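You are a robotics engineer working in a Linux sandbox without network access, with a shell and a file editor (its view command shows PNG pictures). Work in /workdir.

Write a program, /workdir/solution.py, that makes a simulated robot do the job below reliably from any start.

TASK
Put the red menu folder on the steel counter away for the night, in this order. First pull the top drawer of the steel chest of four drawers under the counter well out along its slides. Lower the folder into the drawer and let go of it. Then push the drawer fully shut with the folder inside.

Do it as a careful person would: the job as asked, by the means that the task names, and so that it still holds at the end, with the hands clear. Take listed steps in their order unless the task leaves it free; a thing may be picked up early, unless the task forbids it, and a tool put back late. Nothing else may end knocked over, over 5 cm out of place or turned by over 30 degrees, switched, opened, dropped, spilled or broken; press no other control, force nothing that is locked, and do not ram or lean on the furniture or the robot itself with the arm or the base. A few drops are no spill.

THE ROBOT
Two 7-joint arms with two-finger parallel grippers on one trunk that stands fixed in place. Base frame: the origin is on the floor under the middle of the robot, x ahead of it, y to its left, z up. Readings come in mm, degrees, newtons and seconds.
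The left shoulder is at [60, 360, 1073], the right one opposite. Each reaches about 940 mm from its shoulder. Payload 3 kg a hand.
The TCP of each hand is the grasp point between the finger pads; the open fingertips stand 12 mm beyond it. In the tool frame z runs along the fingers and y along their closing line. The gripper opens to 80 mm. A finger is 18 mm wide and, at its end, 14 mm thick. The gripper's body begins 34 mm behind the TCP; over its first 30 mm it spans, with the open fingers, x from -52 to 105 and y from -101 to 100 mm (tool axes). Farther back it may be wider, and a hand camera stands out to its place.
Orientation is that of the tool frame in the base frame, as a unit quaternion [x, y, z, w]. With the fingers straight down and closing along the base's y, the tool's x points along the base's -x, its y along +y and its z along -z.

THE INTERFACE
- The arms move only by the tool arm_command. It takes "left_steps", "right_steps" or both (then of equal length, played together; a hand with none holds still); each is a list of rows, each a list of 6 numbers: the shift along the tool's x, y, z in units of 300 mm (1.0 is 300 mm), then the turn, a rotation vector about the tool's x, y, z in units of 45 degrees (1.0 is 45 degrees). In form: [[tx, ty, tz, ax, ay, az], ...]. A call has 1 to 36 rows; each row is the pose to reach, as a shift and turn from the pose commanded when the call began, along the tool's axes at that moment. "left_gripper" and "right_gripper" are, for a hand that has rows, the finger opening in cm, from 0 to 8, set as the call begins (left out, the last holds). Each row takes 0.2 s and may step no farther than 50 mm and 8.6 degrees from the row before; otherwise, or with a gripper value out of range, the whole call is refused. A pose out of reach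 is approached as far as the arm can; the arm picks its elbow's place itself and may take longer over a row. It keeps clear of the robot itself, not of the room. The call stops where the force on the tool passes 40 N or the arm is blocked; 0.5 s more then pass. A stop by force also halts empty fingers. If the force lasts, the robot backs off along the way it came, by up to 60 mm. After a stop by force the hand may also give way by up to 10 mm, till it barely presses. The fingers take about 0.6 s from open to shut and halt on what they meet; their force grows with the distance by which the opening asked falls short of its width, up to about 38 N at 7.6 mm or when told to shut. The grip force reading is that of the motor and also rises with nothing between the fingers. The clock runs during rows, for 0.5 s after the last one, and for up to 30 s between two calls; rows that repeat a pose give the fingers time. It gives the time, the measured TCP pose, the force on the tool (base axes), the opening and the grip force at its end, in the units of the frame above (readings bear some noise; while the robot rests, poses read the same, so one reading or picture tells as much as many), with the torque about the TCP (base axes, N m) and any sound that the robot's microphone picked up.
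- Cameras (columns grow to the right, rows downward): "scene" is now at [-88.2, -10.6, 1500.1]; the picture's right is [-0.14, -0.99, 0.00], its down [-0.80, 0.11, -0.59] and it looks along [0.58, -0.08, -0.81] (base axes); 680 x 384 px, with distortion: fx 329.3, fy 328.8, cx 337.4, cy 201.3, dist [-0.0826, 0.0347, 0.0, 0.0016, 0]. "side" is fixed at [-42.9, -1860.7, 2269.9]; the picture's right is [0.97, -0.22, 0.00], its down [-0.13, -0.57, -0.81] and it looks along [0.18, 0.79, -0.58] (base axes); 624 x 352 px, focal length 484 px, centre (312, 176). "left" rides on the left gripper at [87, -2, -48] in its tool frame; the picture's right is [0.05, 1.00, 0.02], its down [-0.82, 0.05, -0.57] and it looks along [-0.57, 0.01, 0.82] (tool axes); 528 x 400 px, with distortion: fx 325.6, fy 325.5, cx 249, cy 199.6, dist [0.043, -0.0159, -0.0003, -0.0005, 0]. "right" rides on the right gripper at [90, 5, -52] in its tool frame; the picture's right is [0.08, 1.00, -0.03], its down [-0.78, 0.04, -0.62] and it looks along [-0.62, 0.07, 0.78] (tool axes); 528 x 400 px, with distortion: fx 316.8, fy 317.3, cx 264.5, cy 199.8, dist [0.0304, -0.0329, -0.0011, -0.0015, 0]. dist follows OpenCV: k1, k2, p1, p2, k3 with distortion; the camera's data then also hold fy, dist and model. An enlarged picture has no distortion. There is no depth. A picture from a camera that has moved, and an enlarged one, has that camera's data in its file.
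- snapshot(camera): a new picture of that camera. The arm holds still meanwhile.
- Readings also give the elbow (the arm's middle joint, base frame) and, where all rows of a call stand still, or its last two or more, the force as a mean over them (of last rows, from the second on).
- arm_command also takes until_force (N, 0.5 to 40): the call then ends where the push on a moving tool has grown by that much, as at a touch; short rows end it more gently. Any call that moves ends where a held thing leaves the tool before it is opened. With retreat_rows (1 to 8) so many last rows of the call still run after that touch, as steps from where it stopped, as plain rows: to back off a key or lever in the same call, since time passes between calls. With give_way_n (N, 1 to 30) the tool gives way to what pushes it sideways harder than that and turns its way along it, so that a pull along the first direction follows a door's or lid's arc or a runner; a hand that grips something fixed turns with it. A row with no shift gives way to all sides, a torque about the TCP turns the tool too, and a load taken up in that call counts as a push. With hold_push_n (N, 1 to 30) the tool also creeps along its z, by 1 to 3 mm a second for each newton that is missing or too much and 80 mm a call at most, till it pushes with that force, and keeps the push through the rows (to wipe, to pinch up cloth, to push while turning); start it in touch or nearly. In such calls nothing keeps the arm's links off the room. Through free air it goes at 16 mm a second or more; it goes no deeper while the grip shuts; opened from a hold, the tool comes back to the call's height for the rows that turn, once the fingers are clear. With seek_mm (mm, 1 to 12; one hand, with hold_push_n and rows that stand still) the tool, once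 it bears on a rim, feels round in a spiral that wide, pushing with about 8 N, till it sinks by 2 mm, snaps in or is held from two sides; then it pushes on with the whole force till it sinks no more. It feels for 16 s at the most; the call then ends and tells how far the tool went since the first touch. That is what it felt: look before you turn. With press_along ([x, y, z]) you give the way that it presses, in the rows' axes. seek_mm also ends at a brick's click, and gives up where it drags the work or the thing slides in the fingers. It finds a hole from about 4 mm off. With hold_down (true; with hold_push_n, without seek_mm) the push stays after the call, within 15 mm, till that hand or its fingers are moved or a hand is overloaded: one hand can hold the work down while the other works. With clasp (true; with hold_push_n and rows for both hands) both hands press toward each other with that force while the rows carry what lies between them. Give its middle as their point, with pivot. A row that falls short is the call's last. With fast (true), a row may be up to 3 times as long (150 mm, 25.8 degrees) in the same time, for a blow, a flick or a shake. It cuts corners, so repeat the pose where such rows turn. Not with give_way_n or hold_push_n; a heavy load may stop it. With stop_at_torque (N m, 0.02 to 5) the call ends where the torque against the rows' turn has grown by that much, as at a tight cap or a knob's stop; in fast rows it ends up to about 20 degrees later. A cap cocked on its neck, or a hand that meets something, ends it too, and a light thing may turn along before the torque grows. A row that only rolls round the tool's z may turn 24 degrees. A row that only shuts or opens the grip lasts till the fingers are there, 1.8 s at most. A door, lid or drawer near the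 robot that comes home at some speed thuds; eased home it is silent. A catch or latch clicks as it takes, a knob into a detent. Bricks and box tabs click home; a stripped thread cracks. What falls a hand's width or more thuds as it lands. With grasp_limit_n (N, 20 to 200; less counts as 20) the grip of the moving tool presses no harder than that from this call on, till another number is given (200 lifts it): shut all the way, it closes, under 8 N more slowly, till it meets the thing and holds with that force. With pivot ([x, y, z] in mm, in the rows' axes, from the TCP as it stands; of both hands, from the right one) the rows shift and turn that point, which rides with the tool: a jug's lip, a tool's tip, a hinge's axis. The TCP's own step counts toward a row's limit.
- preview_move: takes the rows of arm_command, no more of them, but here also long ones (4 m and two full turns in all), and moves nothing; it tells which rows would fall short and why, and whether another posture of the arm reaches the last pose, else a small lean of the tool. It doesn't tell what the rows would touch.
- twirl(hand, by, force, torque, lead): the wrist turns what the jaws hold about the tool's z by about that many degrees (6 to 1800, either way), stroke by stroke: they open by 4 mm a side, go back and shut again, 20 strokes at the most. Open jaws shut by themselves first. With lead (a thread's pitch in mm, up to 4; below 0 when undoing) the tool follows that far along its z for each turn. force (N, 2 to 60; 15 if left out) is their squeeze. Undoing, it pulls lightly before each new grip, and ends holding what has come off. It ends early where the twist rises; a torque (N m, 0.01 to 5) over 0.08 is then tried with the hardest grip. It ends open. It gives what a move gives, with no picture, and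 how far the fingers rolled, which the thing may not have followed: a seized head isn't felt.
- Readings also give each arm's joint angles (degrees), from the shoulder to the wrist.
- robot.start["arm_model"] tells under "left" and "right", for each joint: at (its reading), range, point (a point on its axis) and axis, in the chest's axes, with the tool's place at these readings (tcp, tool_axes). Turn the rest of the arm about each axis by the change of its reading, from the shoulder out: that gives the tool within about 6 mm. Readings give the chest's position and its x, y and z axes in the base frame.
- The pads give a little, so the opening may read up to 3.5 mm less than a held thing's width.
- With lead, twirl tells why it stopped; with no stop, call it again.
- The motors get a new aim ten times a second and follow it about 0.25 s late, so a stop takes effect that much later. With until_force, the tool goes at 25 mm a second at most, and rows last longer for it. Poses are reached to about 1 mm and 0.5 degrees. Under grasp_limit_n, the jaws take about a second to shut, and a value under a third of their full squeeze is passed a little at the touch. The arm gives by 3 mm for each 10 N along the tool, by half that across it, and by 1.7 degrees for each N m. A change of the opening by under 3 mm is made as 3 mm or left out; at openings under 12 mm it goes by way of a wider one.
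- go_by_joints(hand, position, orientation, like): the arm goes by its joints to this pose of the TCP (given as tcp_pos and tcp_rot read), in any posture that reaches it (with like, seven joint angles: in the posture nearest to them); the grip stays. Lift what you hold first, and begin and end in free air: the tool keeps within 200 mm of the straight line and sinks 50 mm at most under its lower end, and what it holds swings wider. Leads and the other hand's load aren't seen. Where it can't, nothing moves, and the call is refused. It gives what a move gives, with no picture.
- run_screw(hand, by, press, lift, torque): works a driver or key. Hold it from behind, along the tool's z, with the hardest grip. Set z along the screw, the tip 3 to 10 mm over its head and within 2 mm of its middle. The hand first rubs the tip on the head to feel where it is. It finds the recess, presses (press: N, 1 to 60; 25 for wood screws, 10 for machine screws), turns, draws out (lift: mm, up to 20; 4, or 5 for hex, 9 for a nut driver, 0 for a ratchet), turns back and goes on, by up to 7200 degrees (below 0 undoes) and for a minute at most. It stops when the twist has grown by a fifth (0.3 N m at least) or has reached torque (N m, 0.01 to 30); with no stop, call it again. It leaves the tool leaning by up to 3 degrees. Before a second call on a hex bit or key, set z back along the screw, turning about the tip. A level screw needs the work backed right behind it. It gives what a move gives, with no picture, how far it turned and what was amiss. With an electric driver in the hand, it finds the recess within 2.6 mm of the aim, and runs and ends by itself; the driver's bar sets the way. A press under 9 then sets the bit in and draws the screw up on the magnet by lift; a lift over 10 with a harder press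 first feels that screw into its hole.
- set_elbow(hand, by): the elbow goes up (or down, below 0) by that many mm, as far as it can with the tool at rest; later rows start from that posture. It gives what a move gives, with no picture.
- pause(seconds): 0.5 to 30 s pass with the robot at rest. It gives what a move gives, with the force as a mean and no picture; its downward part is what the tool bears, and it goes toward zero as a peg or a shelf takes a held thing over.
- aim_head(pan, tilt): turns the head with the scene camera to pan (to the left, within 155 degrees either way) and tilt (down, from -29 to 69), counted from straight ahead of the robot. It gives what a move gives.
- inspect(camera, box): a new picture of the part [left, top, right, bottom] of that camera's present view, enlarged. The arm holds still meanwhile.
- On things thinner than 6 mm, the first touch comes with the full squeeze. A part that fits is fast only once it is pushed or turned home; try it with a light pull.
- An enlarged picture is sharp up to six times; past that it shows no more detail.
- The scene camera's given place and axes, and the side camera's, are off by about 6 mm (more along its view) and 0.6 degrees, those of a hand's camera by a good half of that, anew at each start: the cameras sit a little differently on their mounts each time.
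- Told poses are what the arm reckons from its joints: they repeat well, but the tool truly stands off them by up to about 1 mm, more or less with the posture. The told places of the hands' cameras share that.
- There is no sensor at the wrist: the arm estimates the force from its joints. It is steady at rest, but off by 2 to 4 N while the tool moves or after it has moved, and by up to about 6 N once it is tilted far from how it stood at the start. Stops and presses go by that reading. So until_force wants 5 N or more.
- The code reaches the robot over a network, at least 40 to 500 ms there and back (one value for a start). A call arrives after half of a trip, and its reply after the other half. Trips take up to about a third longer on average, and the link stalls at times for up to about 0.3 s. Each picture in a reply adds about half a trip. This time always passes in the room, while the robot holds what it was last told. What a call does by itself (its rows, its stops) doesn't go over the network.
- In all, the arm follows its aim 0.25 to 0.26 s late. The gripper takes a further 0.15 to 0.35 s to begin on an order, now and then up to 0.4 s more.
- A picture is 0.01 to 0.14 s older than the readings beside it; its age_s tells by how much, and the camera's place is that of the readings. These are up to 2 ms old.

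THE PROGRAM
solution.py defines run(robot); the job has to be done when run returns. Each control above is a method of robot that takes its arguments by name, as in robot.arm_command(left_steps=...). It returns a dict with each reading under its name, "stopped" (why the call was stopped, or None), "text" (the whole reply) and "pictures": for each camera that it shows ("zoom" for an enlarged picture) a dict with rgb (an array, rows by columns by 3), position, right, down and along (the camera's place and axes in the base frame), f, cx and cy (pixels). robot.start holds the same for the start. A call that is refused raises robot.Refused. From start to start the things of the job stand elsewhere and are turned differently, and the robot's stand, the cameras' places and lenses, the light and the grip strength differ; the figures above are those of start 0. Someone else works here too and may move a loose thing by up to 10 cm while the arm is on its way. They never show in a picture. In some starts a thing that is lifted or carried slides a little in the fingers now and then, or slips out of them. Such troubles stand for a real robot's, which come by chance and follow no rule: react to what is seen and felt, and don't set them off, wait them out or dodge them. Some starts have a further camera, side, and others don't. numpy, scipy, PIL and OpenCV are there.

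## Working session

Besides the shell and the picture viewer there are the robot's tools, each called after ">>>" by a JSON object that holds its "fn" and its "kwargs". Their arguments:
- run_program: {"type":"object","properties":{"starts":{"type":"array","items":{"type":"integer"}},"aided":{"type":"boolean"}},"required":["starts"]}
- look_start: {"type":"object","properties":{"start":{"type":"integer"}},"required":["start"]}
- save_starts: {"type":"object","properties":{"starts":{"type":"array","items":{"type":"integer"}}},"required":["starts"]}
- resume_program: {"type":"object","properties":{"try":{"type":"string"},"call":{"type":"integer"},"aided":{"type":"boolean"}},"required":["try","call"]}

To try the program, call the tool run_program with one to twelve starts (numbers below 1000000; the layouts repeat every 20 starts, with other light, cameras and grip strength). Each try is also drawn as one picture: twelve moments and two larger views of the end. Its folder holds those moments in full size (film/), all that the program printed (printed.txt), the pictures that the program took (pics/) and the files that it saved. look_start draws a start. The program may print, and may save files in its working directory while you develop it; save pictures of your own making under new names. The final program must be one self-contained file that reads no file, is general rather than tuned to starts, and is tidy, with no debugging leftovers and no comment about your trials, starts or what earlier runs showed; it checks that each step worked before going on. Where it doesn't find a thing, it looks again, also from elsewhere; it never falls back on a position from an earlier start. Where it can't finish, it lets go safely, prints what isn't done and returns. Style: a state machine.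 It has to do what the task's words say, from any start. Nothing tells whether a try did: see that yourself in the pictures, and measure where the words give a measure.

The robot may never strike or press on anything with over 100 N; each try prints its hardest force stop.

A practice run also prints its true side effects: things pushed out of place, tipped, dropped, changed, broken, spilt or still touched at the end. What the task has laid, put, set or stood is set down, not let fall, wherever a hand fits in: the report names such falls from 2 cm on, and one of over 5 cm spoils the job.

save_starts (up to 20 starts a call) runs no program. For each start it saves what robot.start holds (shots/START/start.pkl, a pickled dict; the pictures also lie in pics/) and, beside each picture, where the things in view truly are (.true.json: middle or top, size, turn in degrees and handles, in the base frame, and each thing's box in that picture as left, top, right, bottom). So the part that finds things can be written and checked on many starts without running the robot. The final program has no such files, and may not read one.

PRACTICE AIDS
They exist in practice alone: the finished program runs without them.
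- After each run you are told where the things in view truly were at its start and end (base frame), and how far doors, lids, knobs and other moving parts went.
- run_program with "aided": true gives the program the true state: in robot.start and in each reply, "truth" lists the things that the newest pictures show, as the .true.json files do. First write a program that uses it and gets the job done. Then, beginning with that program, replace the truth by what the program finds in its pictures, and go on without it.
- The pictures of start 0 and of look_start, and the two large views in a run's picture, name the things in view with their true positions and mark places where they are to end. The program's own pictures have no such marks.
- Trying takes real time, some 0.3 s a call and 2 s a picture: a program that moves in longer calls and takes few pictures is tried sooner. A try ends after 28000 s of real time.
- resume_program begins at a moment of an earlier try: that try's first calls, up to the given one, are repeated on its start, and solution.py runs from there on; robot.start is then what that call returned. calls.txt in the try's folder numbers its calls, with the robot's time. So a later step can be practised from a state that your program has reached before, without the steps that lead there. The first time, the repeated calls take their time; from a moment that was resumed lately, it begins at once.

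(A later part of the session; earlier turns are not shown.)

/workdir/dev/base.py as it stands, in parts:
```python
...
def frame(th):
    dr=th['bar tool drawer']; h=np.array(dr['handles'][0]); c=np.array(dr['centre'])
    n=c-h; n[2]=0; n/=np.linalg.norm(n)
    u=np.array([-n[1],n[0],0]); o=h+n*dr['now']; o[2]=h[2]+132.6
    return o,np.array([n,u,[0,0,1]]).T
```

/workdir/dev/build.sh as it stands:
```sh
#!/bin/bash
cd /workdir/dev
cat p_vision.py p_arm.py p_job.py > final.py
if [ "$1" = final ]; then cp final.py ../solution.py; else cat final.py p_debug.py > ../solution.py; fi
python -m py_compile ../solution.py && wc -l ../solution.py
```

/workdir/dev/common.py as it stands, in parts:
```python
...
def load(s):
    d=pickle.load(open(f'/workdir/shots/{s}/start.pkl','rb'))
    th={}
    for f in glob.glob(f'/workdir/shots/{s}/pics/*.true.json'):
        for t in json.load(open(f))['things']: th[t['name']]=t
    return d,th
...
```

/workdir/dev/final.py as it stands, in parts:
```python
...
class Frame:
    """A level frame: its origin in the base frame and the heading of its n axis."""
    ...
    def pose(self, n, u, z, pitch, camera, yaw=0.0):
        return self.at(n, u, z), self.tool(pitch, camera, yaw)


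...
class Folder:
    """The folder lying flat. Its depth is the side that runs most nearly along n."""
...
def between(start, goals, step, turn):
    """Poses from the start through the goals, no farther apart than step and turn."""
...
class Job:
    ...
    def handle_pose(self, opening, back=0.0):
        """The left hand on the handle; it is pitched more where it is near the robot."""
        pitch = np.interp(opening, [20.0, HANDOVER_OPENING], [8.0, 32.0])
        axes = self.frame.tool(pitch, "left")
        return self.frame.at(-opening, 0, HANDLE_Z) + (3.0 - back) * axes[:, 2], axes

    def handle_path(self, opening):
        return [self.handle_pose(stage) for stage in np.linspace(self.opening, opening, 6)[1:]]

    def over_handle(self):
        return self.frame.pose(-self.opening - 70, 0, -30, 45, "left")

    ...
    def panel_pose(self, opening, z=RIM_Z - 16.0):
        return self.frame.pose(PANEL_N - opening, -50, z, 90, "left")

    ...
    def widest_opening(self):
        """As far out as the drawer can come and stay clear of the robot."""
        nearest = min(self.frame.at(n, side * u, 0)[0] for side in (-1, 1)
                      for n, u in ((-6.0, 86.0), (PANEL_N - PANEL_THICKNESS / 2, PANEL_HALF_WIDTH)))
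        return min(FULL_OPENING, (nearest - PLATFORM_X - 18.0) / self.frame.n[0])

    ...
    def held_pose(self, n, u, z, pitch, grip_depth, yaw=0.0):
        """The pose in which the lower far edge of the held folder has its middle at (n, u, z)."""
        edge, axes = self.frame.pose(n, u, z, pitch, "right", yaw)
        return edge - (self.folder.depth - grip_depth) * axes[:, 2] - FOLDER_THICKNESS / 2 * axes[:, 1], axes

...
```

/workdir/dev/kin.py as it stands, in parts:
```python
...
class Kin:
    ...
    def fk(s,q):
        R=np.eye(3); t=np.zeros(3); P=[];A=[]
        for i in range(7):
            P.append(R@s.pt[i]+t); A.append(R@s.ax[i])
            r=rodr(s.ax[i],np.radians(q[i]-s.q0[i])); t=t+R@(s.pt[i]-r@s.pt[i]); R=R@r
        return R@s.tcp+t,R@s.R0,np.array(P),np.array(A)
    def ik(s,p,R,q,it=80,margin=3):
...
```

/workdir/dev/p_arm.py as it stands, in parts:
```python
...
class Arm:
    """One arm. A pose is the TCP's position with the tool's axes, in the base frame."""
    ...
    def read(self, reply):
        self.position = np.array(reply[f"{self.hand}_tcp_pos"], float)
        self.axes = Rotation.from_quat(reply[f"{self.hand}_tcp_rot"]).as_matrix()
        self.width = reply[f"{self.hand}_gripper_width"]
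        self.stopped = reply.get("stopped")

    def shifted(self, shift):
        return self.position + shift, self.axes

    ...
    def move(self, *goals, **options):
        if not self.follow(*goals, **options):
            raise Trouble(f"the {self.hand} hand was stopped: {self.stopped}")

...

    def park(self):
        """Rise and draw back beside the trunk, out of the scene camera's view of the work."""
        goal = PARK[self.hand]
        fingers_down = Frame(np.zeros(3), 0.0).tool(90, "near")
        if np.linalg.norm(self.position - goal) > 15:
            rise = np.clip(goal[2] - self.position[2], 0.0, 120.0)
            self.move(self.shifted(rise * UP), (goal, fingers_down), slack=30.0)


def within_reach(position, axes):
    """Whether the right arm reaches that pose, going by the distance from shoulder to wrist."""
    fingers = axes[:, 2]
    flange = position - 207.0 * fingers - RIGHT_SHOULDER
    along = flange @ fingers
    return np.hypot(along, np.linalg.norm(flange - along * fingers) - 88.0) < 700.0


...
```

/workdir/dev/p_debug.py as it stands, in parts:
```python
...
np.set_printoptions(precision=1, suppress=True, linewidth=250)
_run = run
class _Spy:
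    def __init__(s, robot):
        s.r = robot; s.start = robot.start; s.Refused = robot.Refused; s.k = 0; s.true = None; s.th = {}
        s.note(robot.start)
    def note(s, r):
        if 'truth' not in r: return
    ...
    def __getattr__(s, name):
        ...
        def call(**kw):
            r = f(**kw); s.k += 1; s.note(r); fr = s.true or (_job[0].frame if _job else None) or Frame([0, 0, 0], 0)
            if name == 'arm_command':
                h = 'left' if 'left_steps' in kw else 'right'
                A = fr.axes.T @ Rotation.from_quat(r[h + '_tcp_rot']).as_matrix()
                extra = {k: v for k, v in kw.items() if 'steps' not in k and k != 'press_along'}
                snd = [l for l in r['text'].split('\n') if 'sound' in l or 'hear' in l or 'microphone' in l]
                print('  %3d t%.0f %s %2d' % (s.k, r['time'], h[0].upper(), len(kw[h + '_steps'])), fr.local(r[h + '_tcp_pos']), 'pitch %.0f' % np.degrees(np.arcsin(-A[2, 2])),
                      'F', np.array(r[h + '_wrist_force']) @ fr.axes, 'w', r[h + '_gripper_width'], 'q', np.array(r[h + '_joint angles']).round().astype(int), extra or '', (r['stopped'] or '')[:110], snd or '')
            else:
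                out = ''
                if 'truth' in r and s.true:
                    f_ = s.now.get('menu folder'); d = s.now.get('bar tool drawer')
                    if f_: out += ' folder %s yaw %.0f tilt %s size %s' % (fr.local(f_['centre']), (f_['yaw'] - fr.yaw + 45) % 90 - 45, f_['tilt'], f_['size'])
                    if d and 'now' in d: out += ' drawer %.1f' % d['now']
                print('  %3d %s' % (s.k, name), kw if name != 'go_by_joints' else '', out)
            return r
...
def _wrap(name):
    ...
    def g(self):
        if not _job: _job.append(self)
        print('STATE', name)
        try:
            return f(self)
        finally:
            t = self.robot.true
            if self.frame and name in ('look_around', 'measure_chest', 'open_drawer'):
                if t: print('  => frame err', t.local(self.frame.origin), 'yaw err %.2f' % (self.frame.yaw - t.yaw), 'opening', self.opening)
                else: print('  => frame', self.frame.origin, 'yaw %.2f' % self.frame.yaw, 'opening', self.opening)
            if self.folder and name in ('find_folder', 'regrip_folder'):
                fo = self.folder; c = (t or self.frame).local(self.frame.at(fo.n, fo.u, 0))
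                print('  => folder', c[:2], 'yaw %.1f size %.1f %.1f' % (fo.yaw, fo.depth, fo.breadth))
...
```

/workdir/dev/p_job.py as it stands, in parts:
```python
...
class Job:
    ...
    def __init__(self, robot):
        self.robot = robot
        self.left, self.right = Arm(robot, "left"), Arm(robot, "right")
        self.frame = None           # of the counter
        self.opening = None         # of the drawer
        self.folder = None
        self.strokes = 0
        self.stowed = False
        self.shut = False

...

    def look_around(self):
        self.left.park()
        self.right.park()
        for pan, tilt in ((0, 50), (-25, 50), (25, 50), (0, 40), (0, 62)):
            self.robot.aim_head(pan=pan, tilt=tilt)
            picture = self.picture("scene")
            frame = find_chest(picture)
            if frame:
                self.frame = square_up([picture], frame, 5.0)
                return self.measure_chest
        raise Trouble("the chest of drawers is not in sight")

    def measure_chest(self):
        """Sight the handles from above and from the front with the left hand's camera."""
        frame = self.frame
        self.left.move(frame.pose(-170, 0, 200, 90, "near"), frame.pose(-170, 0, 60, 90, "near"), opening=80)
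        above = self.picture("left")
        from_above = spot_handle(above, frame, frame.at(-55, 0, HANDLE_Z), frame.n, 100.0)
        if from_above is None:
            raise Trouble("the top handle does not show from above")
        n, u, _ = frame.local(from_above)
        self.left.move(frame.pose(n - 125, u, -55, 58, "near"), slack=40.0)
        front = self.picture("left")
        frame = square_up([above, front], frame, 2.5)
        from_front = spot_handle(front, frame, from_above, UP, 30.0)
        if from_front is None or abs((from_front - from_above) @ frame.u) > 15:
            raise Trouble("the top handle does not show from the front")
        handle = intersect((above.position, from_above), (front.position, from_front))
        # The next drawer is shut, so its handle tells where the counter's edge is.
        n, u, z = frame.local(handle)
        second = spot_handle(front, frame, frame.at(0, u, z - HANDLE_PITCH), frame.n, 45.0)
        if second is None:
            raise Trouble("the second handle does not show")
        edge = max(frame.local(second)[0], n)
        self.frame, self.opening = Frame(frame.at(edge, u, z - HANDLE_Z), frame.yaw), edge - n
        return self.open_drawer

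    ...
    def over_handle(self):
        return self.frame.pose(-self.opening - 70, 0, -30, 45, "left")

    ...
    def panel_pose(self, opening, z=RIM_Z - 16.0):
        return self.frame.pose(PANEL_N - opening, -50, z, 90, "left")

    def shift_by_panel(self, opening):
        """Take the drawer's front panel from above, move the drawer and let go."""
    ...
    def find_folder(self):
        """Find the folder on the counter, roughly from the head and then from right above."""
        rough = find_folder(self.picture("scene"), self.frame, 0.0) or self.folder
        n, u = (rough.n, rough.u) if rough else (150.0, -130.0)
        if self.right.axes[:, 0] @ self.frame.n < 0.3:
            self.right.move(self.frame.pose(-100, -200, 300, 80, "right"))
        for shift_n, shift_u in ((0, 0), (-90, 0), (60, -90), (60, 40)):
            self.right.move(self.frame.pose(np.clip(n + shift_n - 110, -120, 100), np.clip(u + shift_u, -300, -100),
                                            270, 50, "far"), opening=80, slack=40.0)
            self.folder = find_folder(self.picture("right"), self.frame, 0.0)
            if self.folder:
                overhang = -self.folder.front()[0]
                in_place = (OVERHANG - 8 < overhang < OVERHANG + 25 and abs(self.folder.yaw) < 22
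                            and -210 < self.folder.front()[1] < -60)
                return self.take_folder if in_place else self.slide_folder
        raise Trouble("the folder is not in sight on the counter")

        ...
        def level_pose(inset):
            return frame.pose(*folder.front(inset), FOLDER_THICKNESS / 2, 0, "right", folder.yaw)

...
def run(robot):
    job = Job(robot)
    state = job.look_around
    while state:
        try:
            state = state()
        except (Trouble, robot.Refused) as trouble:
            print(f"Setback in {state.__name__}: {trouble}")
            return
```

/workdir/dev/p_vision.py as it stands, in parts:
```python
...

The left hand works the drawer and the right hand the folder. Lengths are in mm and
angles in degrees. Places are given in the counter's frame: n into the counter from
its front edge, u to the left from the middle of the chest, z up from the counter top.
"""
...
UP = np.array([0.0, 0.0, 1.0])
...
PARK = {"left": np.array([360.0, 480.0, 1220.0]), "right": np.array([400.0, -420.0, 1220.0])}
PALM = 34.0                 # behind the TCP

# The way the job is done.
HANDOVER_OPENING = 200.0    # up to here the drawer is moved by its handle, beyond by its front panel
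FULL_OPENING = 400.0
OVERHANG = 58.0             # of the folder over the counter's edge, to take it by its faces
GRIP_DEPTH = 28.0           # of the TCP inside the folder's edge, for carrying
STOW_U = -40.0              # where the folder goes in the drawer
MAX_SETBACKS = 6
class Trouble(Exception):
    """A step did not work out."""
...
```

>>> {"fn": "run_program", "kwargs": {"starts": [0], "aided": true}}

```text
start 0: the program ran to its end; ended at 25 s after 10 calls; force stops 0; side effects: none; picture: runs/011_start0/film.png
truly, at the start (base frame, mm): bar tool drawer middle [827.0, 85.0, 704.0], slid to 26.9 (shut 0.0, open 484.0); menu folder middle [761.0, -19.0, 871.0], turned 5.0 degrees; highball glass middle [736.0, -253.0, 933.0], turned -79.0 degrees; polisher's switch middle [667.0, 203.0, 903.0], turned to -0.0 degrees (shut 0.0, open 50.0); tumbler middle [820.0, -296.0, 913.0], turned 130.0 degrees; beer glass middle [762.0, -413.0, 935.0], turned 77.0 degrees; polishing brush middle [792.0, 213.0, 1034.0], turned to 0.0 degrees (shut 0.0, open 360.0); glasswasher power switch middle [698.0, -304.0, 767.0], turned to 50.0 degrees (shut 0.0, open 50.0); glasswasher programme dial middle [711.0, -404.0, 760.0], turned to -0.0 degrees (shut 0.0, open 90.0); orange middle [805.0, -548.0, 895.0], turned 104.0 degrees
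truly, at the end (base frame, mm): bar tool drawer middle [827.0, 85.0, 704.0], slid to 26.9 (shut 0.0, open 484.0); menu folder middle [761.0, -19.0, 871.0], turned 5.0 degrees; polisher's switch middle [667.0, 203.0, 903.0], turned to -0.0 degrees (shut 0.0, open 50.0); coaster drawer middle [854.0, 87.0, 526.0], slid to 0.0 (shut 0.0, open 484.0); glasswasher power switch middle [698.0, -304.0, 767.0], turned to 50.0 degrees (shut 0.0, open 50.0); highball glass middle [736.0, -253.0, 933.0], turned -79.0 degrees; polishing brush middle [792.0, 213.0, 1034.0], turned to 0.0 degrees (shut 0.0, open 360.0)
truly, parts that move: bar tool drawer slides from 0 (shut) to 484 (open) mm: 26.9 at the start, 26.9 to 26.9 on the way, 26.9 at the end; polisher's switch turns from 0 (shut) to 50 (open) degrees: -0 at the start, -0 to -0 on the way, -0 at the end; polishing brush turns from 0 (shut) to 360 (open) degrees: 0 at the start, 0 to 0 on the way, 0 at the end; glasswasher power switch turns from 0 (shut) to 50 (open) degrees: 50 at the start, 50 to 50 on the way, 50 at the end; glasswasher programme dial turns from 0 (shut) to 90 (open) degrees: -0 at the start, -0 to -0 on the way, -0 at the end; coaster drawer slides from 0 (shut) to 484 (open) mm: 0 at the start, 0 to 0 on the way, 0 at the end
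STATE look_around
    1 t3 L 12 [-236.2  431.4  360.7] pitch 90 F [ 1.   0.1 -0.1] w 79.9 q [ -3 -44 -13 135  -9  88 -12]   
    2 t6 R 13 [-266.8 -469.2  359.5] pitch 90 F [ 0.1  1.5 -0.1] w 79.9 q [  2 -39  -9 133  -5  86  -4]   
    3 aim_head {'pan': 0, 'tilt': 50}  folder [124.7 -98.4  11.4] yaw 0 tilt 0 size [299.0, 200.0, 20.0] drawer 26.9
    4 snapshot {'camera': 'scene'}  folder [124.7 -98.4  11.4] yaw 0 tilt 0 size [299.0, 200.0, 20.0] drawer 26.9
  => frame err [-7.6 12.7  0.4] yaw err -0.13 opening None
STATE measure_chest
    5 t13 L 18 [-176.6   13.1   59.6] pitch 90 F [0.8 0.5 0.3] w 79.9 q [ 10   4  27 139  -3  38  44] {'left_gripper': 8.0}  
    6 snapshot {'camera': 'left'}  folder [124.7 -98.4  11.4] yaw 0 tilt 0 size [299.0, 200.0, 20.0] drawer 26.9
    7 t17 L  6 [-155.1    0.9  -54.8] pitch 58 F [-0.   1.2 -0.8] w 79.9 q [ 94  39 -52 145 -14 -11  73]   
    8 snapshot {'camera': 'left'}  folder [124.7 -98.4  11.4] yaw 0 tilt 0 size [299.0, 200.0, 20.0] drawer 26.9
  => frame err [ 1.3  0.1 -2.6] yaw err -0.15 opening 28.021379487756796
STATE open_drawer
    9 t24 L 24 [ -68.2    0.9 -125.6] pitch 10 F [0.6 3.2 0.6] w 45.9 q [101  99 -44 108  87 -33 -66] {'left_gripper': 4.6}  
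   10 t25 L  5 [ -60.    -0.3 -126.1] pitch 11 F [ 0.4  2.7 -0.8] w 45.9 q [100  99 -44 107  86 -32 -66] {'until_force': 15.0}  
  => frame err [ 1.3  0.1 -2.6] yaw err -0.15 opening 28.021379487756796
Setback in open_drawer: the left hand fell short of its goal
```

```bash
cd /workdir/dev; cat > a8.py <<'E'
import sys
from final import *
from common import load,frame as tf
from kin import Kin
np.set_printoptions(precision=0,suppress=True,linewidth=220)
def track(k,q,poses):
    out=[]; 
    for p,R in poses:
        for it in range(30):
            x,Rr,P,A=k.fk(q); e=np.r_[(p-x)/300,Rotation.from_matrix(R@Rr.T).as_rotvec()]
            J=np.r_[np.cross(A,x-P).T/300,A.T]; Ji=J.T@np.linalg.inv(J@J.T+1e-3*np.eye(6))
            g=np.clip(35-(q-k.lim[:,0]),0,None)-np.clip(35-(k.lim[:,1]-q),0,None)
            d=np.degrees(Ji@e)+(np.eye(7)-Ji@J)@g*(0.1 if it<4 else 0)
            q=np.clip(q+d*min(1,15/np.abs(d).max()),k.lim[:,0],k.lim[:,1])
            if it>4 and np.abs(e).max()<2e-3: break
        if np.abs(e).max()>1e-2: return None
        out.append(q)
    return np.array(out)
class J(Job):
    def __init__(s,fr,op,fo): s.frame=fr; s.opening=op; s.folder=fo
hand=sys.argv[1]
for s in [0,1,3,5,9,10,12,14,15,17]:
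    d,th=load(s); o,F=tf(th); fr=Frame(o,np.degrees(np.arctan2(F[1,0],F[0,0]))); k=Kin(d,hand); op=th['bar tool drawer']['now']
    D=203 if s==3 else 286; j=J(fr,op,Folder(D/2-58,-135,0,D,489-D))
    if hand=='left':
        way=[fr.pose(-200,30,130,35,'left',15),fr.pose(-op-140,45,-70,30,'left',15),j.handle_pose(op,45),j.handle_pose(op)]+j.handle_path(200); j.opening=200
        way+=[j.handle_pose(200,40),j.over_handle(),j.panel_pose(200,40),j.panel_pose(200),j.panel_pose(j.widest_opening())]
        likes=[[70,0,-20,140,-110,50,85],[20,0,20,140,-110,50,85],[-20,0,20,140,110,50,-150],[0,0,0,140,0,-20,90]]
    else:
        way=[fr.pose(-130,-135,200,20,'right'),fr.pose(-100,-135,10,0,'right'),fr.pose(-30,-135,10,0,'right'),j.held_pose(130,-135,25,12,28),j.held_pose(30,-135,25,30,28),j.held_pose(-35,-90,20,45,28),j.held_pose(-55,-40,-60,60,28),j.held_pose(-80,-40,-202,75,28),j.held_pose(50,-40,-202,45,2),j.held_pose(D-155,-40,-202,27,2),fr.pose(-125,-40,-150,41,'right'),fr.pose(-125,-40,-160,60,'right')]
        likes=[[32,20,8,130,-141,70,74],[-20,20,20,130,141,70,-200],[-30,10,40,130,100,60,-170],[60,20,-20,130,-100,60,30]]
    poses=between(way[0],way,25,5)
    for like in likes:
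        q=k.ik(*way[0],like)
        if q is None: print(s,'no ik',like); continue
        Q=track(k,q,poses)
        if Q is None: print(s,q,'stuck'); continue
        m=np.minimum(Q-k.lim[:,0],k.lim[:,1]-Q).min(0)
        print(s,q,'margin',m,'q6min %.0f'%Q[:,5].min(),'jump %.0f'%np.abs(np.diff(Q,axis=0)).max(),'end',Q[-1])
E
python a8.py left; echo; python a8.py right
```

```text
0 [ 70. -10. -19. 150. -81.  55.  41.] margin [ 94.  43. 142.  24.  40.  47.  28.] q6min 14 jump 16 end [ 55.  17.   4. 149.  -4.  14. -23.]
0 [ 25. -11.  25. 150. -76.  48.  39.] margin [130.  47. 128.  24.  27.  50.  40.] q6min 17 jump 13 end [ 24.  20.  29. 148. -33.  17.  -2.]
0 no ik [-20, 0, 20, 140, 110, 50, -150]
0 [-30. -66.  92. 155.  36.  19. -37.] stuck
1 [ 59.  -7. -30. 145. -95.  41.  36.] margin [105.  38. 133.  25.  25.  41.  25.] q6min 8 jump 23 end [ 34.  16.   6. 149.  -6.  16. -40.]
1 [ 14.  -6.  14. 145. -93.  36.  37.] margin [129.  42. 146.  25.  15.  45.  37.] q6min 12 jump 20 end [ 21.  16.  17. 149. -17.  16. -32.]
1 [ -71.  -45.  103.  123.  161.  -18. -185.] stuck
1 [-56. -57.  98. 148.  61.   3. -73.] stuck
3 [ 72.   3. -18. 136. -73.  55.  38.] margin [ 90.  37. 139.  38.  52.  55.  37.] q6min 22 jump 12 end [ 50.  25.   9. 134. -10.  22. -16.]
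3 [ 27.   3.  27. 135. -75.  57.  39.] margin [127.  42. 121.  38.  34.  62.  47.] q6min 29 jump 9 end [ 18.  32.  38. 131. -42.  29.   6.]
3 no ik [-20, 0, 20, 140, 110, 50, -150]
3 no ik [0, 0, 0, 140, 0, -20, 90]
5 [ 71.  13. -18. 124. -76.  46.  33.] margin [ 90.  32. 141.  49.  50.  54.  42.] q6min 21 jump 13 end [ 45.  32.  15. 122. -17.  28. -21.]
5 [ 29.  14.  28. 123. -83.  55.  35.] margin [124.  35. 122.  49.  31.  67.  54.] q6min 34 jump 9 end [ 21.  40.  39. 119. -44.  36.  -3.]
5 no ik [-20, 0, 20, 140, 110, 50, -150]
5 no ik [0, 0, 0, 140, 0, -20, 90]
9 [  95.  -18.  -75.  142. -161.   12.   53.] stuck
9 [  95.  -18.  -75.  142. -161.   12.   53.] stuck
9 [ -48.  -31.   80.  147.  140.   24. -206.] stuck
9 no ik [0, 0, 0, 140, 0, -20, 90]
10 [ 105.  -17.  -86.  137. -161.   10.   54.] stuck
10 no ik [20, 0, 20, 140, -110, 50, 85]
10 [ -56.  -29.   85.  142.  138.   23. -206.] stuck
10 no ik [0, 0, 0, 140, 0, -20, 90]
12 [ 63. -14. -25. 154. -93.  48.  40.] margin [100.  46. 138.  18.  30.  43.  23.] q6min 10 jump 21 end [ 45.  15.   4. 156.  -6.  10. -32.]
12 [ 18. -13.  18. 154. -88.  39.  40.] margin [131.  50. 140.  19.  20.  44.  37.] q6min 11 jump 18 end [ 26.  16.  18. 155. -25.  11. -18.]
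12 [ -56.  -47.  100.  132.  161.  -20. -178.] stuck
12 [-39. -57.  93. 160.  40.   4. -48.] stuck
14 no ik [70, 0, -20, 140, -110, 50, 85]
14 [ -55.   17.   77.  131. -161.   10.   54.] stuck
14 [ 116.   29.  -86.  137.  139.   22. -206.] stuck
14 no ik [0, 0, 0, 140, 0, -20, 90]
15 [ 62.   8. -28. 130. -92.  33.  35.] margin [ 98.  26. 130.  40.  28.  37.  31.] q6min 4 jump 27 end [ 31.  26.  13. 134. -16.  22. -37.]
15 [ 18.   8.  18. 130. -95.  38.  35.] margin [121.  30. 141.  41.  15.  45.  42.] q6min 12 jump 19 end [ 22.  27.  21. 133. -24.  23. -31.]
15 [  99.   48.  -64.  106.  161.  -21. -188.] stuck
15 no ik [0, 0, 0, 140, 0, -20, 90]
17 [ 75.   7. -15. 131. -74.  53.  37.] margin [ 86.  41. 143.  42.  51.  56.  41.] q6min 23 jump 12 end [ 53.  28.  13. 129. -15.  24. -15.]
17 [ 31.   8.  31. 131. -78.  57.  38.] margin [121.  43. 118.  42.  35.  66.  50.] q6min 33 jump 9 end [ 23.  37.  41. 126. -47.  33.   6.]
17 no ik [-20, 0, 20, 140, 110, 50, -150]
17 no ik [0, 0, 0, 140, 0, -20, 90]

0 [  28.  -11.    9.  145. -121.   35.   50.] margin [ 93.  49. 137.  22.  17.  34.  39.] q6min 1 jump 16 end [ 61.  50. -25. 110. -95.   1.  48.]
0 [ -49.  -58.   90.  132.  161.    1. -186.] stuck
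0 [ -49.  -58.   90.  132.  161.    1. -186.] stuck
0 [  60.  -12.  -22.  146. -121.   40.   46.] margin [48. 12. 96. 21. 23. 10. 31.] q6min -23 jump 13 end [ 77.  56. -38. 121. -33. -12.  -1.]
1 [  29.    9.    8.  120. -115.   35.   41.] margin [ 93.  37. 130.  46.  20.  44.  47.] q6min 11 jump 14 end [ 42.  58.  -4.  89. -61.  16.   3.]
1 [ 104.   56.  -75.  101.  161.   -9. -191.] stuck
1 [ 104.   56.  -75.  101.  161.   -9. -191.] stuck
1 [  56.   10.  -21.  119. -114.   31.   43.] margin [67. 15. 96. 46. 28. 23. 39.] q6min -10 jump 15 end [ 53.  60. -17.  92. -39.   9. -10.]
3 [  22.  -11.    3.  143. -140.   27.   60.] stuck
3 [ -54.  -54.   85.  137.  161.   13. -195.] stuck
3 [ -54.  -54.   85.  137.  161.   13. -195.] stuck
3 [  54.  -13.  -29.  144. -138.   31.   53.] stuck
5 [  17.  -17.   -2.  150. -138.   29.   58.] margin [100.  52. 119.  15.   8.  36.  28.] q6min 3 jump 25 end [  41.   47.  -19.  112. -135.    4.   79.]
5 [ -58.  -57.   83.  143.  161.   13. -193.] stuck
5 [ -58.  -57.   83.  143.  161.   13. -193.] stuck
5 [  49.  -20.  -34.  152. -136.   36.   48.] stuck
9 [ 42.   8.  21. 123. -67.  90.  44.] margin [113.  45. 139.  50.  76.  76.  51.] q6min 46 jump 5 end [ 34.  52.  13. 101. -63.  46.  48.]
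9 no ik [-20, 20, 20, 130, 141, 70, -200]
9 no ik [-30, 10, 40, 130, 100, 60, -170]
9 [ 72.   7. -11. 124. -65.  86.  43.] margin [ 89.  44. 141.  50.  86.  68.  53.] q6min 35 jump 5 end [ 55.  51. -10. 103. -42.  35.  38.]
10 [ 41.   9.  19. 121. -70.  87.  42.] margin [114.  44. 140.  53.  72.  78.  54.] q6min 47 jump 5 end [ 33.  53.  13.  97. -63.  47.  44.]
10 no ik [-20, 20, 20, 130, 141, 70, -200]
10 no ik [-30, 10, 40, 130, 100, 60, -170]
10 [ 70.   9. -12. 121. -67.  83.  40.] margin [ 91.  42. 140.  52.  83.  69.  55.] q6min 36 jump 5 end [ 53.  52. -10.  99. -41.  36.  34.]
12 [  31.   -0.   11.  134. -115.   39.   45.] margin [ 94.  45. 141.  34.  22.  45.  44.] q6min 12 jump 14 end [ 49.  53.  -9. 101. -75.  12.  24.]
12 [ 120.   59.  -82.  116.  161.   -7. -184.] stuck
12 [ -60.  -59.   98.  116.  161.   -7. -184.] stuck
12 [  61.   -0.  -19.  134. -115.   39.   45.] margin [54. 13. 95. 34. 29. 21. 36.] q6min -12 jump 13 end [ 65.  57. -26. 105. -47.   2.   7.]
14 [ 39.   8.  18. 124. -70.  86.  42.] margin [116.  44. 142.  50.  72.  78.  52.] q6min 45 jump 5 end [ 31.  53.  11.  99. -63.  45.  44.]
14 no ik [-20, 20, 20, 130, 141, 70, -200]
14 no ik [-30, 10, 40, 130, 100, 60, -170]
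14 [ 69.   8. -13. 124. -68.  82.  41.] margin [ 92.  42. 138.  50.  83.  66.  53.] q6min 33 jump 5 end [ 52.  52. -11. 101. -41.  33.  34.]
15 [  24.    3.    4.  130. -119.   35.   46.] margin [ 92.  37. 120.  37.  20.  35.  42.] q6min 2 jump 16 end [ 41.  56. -15.  99. -65.   7.  14.]
15 [ 105.   58.  -81.  114.  161.   -3. -187.] stuck
15 [ 105.   58.  -81.  114.  161.   -3. -187.] stuck
15 [  53.    3.  -26.  129. -119.   34.   47.] margin [69. 13. 99. 37. 27. 17. 34.] q6min -16 jump 14 end [ 54.  59. -27. 104. -29.  -1. -12.]
17 [  19.  -27.    0.  159. -133.   29.   55.] margin [112.  58. 142.   6.  10.  43.  31.] q6min 10 jump 24 end [  39.   41.  -12.  123. -134.   12.   77.]
17 [ -43.  -59.   78.  151.  161.   10. -190.] stuck
17 [ -43.  -59.   78.  151.  161.   10. -190.] stuck
17 [  50.  -32.  -31.  162. -131.   41.   41.] margin [72. 56. 97.  4. 15. 33. 21.] q6min -0 jump 33 end [  47.   43.  -19.  121. -139.    9.   87.]
```

```bash
cd /workdir; for r in 004 005 007; do grep -v '^   ' runs/${r}_start0/printed.txt | sed -E 's/ err .* q \[/ q [/; s/stop.*//' | cut -c1-120 | head -30; echo; done
```

```text
park right t 2.0 p [ 505.7 -351.1 1185.6] q [  5. -21.  -3. 124.  -1.  77.   2.] 
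pre left t 5.7 p [482.4  57.5 787.2] q [  68.   32.  -20.  135. -119.   49.  -98.] 
at left t 7.6 p [603.5  66.9 726.9] q [  60.   53.  -21.  115. -125.   53.  -92.] 
grip left t 9.4 p [603.9  67.6 727.1] q [  60.   53.  -21.  115. -125.   53.  -92.] 
pull left t 12.3 p [398.6  51.3 727.1] q [  70.   37.  -11.  138. -113.   52.  -93.] 
open left t 14.1 p [399.8  50.4 727.2] q [  69.   37.  -12.  138. -113.   51.  -93.] 
over left t 18.6 p [439.9  53.4 791.7] q [  -8.   31.   42.  135.  -47.   28. -194.] 
grip2 left t 20.7 p [440.4  53.9 791.7] q [  -8.   31.   42.  135.  -47.   28. -194.] 
pull2 left t 23.1 p [272.4  40.5 792.1] q [   0.   21.   44.  154.  -53.   18. -171.] 
open left t 25.0 p [272.5  40.5 792.1] q [   0.   21.   45.  154.  -53.   18. -171.] 
up left t 27.2 p [272.9  40.5 960.3] q [ -70.   31.  123.  155.  -35.   49. -183.] 
park left t 30.5 p [ 331.5  372.9 1066.3] q [-104.   99.  130.  156.  -55.  114. -209.] 
[{'name': 'bar tool drawer', 'centre': [452.0, 55.0, 704.0], 'handles': [[227.0, 37.0, 727.0]], 'moves': 'slides', 'axis
look right t 34.9 p [ 383.5   -0.3 1059.6] q [ 34. -10.  13. 132.   2.  58. -48.] 
look right t 37.2 p [334.4  -5.2 959.5] q [ 11. -16.  45. 155. -64.  22.  20.] 
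look right t 40.2 p [ 637.2  -40.9 1059.3] q [ 10.  16.  22. 102. -13.  54. -57.] 
above right t 42.3 p [717.2 -21.9 915.4] q [ 14.  40.  17.  87. -20.  46. -55.] 
touch right t 44.2 p [716.6 -22.  895.1] q [ 14.  42.  16.  88. -21.  44. -54.] 
['time: 44.2', 'left_tcp_pos: [331.7, 372.5, 1066.3]', 'left_tcp_rot: [0.735, -0.678, -0.002, 0.001]']
drag right t 45.8 p [695.  -24.2 895.1] q [ 14.  38.  17.  94. -22.  41. -53.] 
up right t 47.0 p [692.9 -24.5 939.2] q [ 13.  34.  18.  94. -20.  46. -54.] 
[{'name': 'menu folder', 'centre': [738.0, -23.0, 871.0], 'size': [299.0, 200.0, 20.0], 'yaw': 2.0, 'tilt': 0, 'foot_top

pre right t 51.8 p [546.1 -29.  870.3] q [  35.   31.   12.  134. -136.   83.   76.] 
in right t 54.1 p [615.9 -27.1 870.5] q [  32.   35.    8.  124. -141.   77.   74.] 
grip right t 56.4 p [615.7 -27.1 870.6] q [  32.   35.    8.  124. -141.   77.   74.] 
lift right t 58.6 p [615.7 -26.7 900.5] q [  32.   31.    9.  126. -141.   74.   72.] 
lift right t 61.2 p [615.1 -26.9 930.4] q [  32.   26.    9.  127. -140.   72.   70.] 

in right t 70.8 p [504.   17.8 942.8] q [ 37.  11.   4. 128. -20.  29. -37.] 
down right t 72.9 p [503.   19.4 922.3] q [ 38.  14.   4. 128. -22.  27. -35.] 
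loosen right t 74.9 p [503.1  18.5 922.3] q [ 38.  14.   4. 128. -22.  27. -35.] 
palm right t 76.3 p [504.1  18.5 916.4] q [ 38.  14.   3. 128. -22.  27. -35.] 
L est 298.70189849743855
draw right t 78.4 p [495.4  18.  947. ] q [ 37.  10.   5. 129. -20.  30. -37.] 
regrip right t 80.4 p [495.4  18.  947.4] q [ 37.  10.   5. 129. -20.  30. -37.] 
[ -69.1  -39.9 -201.9]
lay right t 84.3 p [508.9  19.9 800.2] q [  59.   33.  -11.  126. -124.   45.   74.] 
open right t 86.8 p [507.9  19.6 800.1] q [  59.   33.  -11.  126. -125.   45.   74.] 
lower right t 89.8 p [503.3  18.6 725.8] q [  51.   42.   -8.  116. -120.   26.   67.] 
lower right t 92.2 p [507.6  18.9 700.1] q [  47.   47.  -10.  111. -100.   10.   44.] 
back right t 94.1 p [497.9  17.8 700.4] q [  48.   46.  -10.  112. -101.   11.   47.] 
back right t 95.7 p [487.9  17.2 700.1] q [  48.   45.  -10.  114. -103.   12.   49.] 
back right t 97.4 p [477.8  17.  699.9] q [  49.   45.   -9.  115. -104.   12.   51.] 
up right t 100.2 p [477.8  16.8 949.4] q [ 30.   8.  12. 133. -32.  27. -26.] 
```

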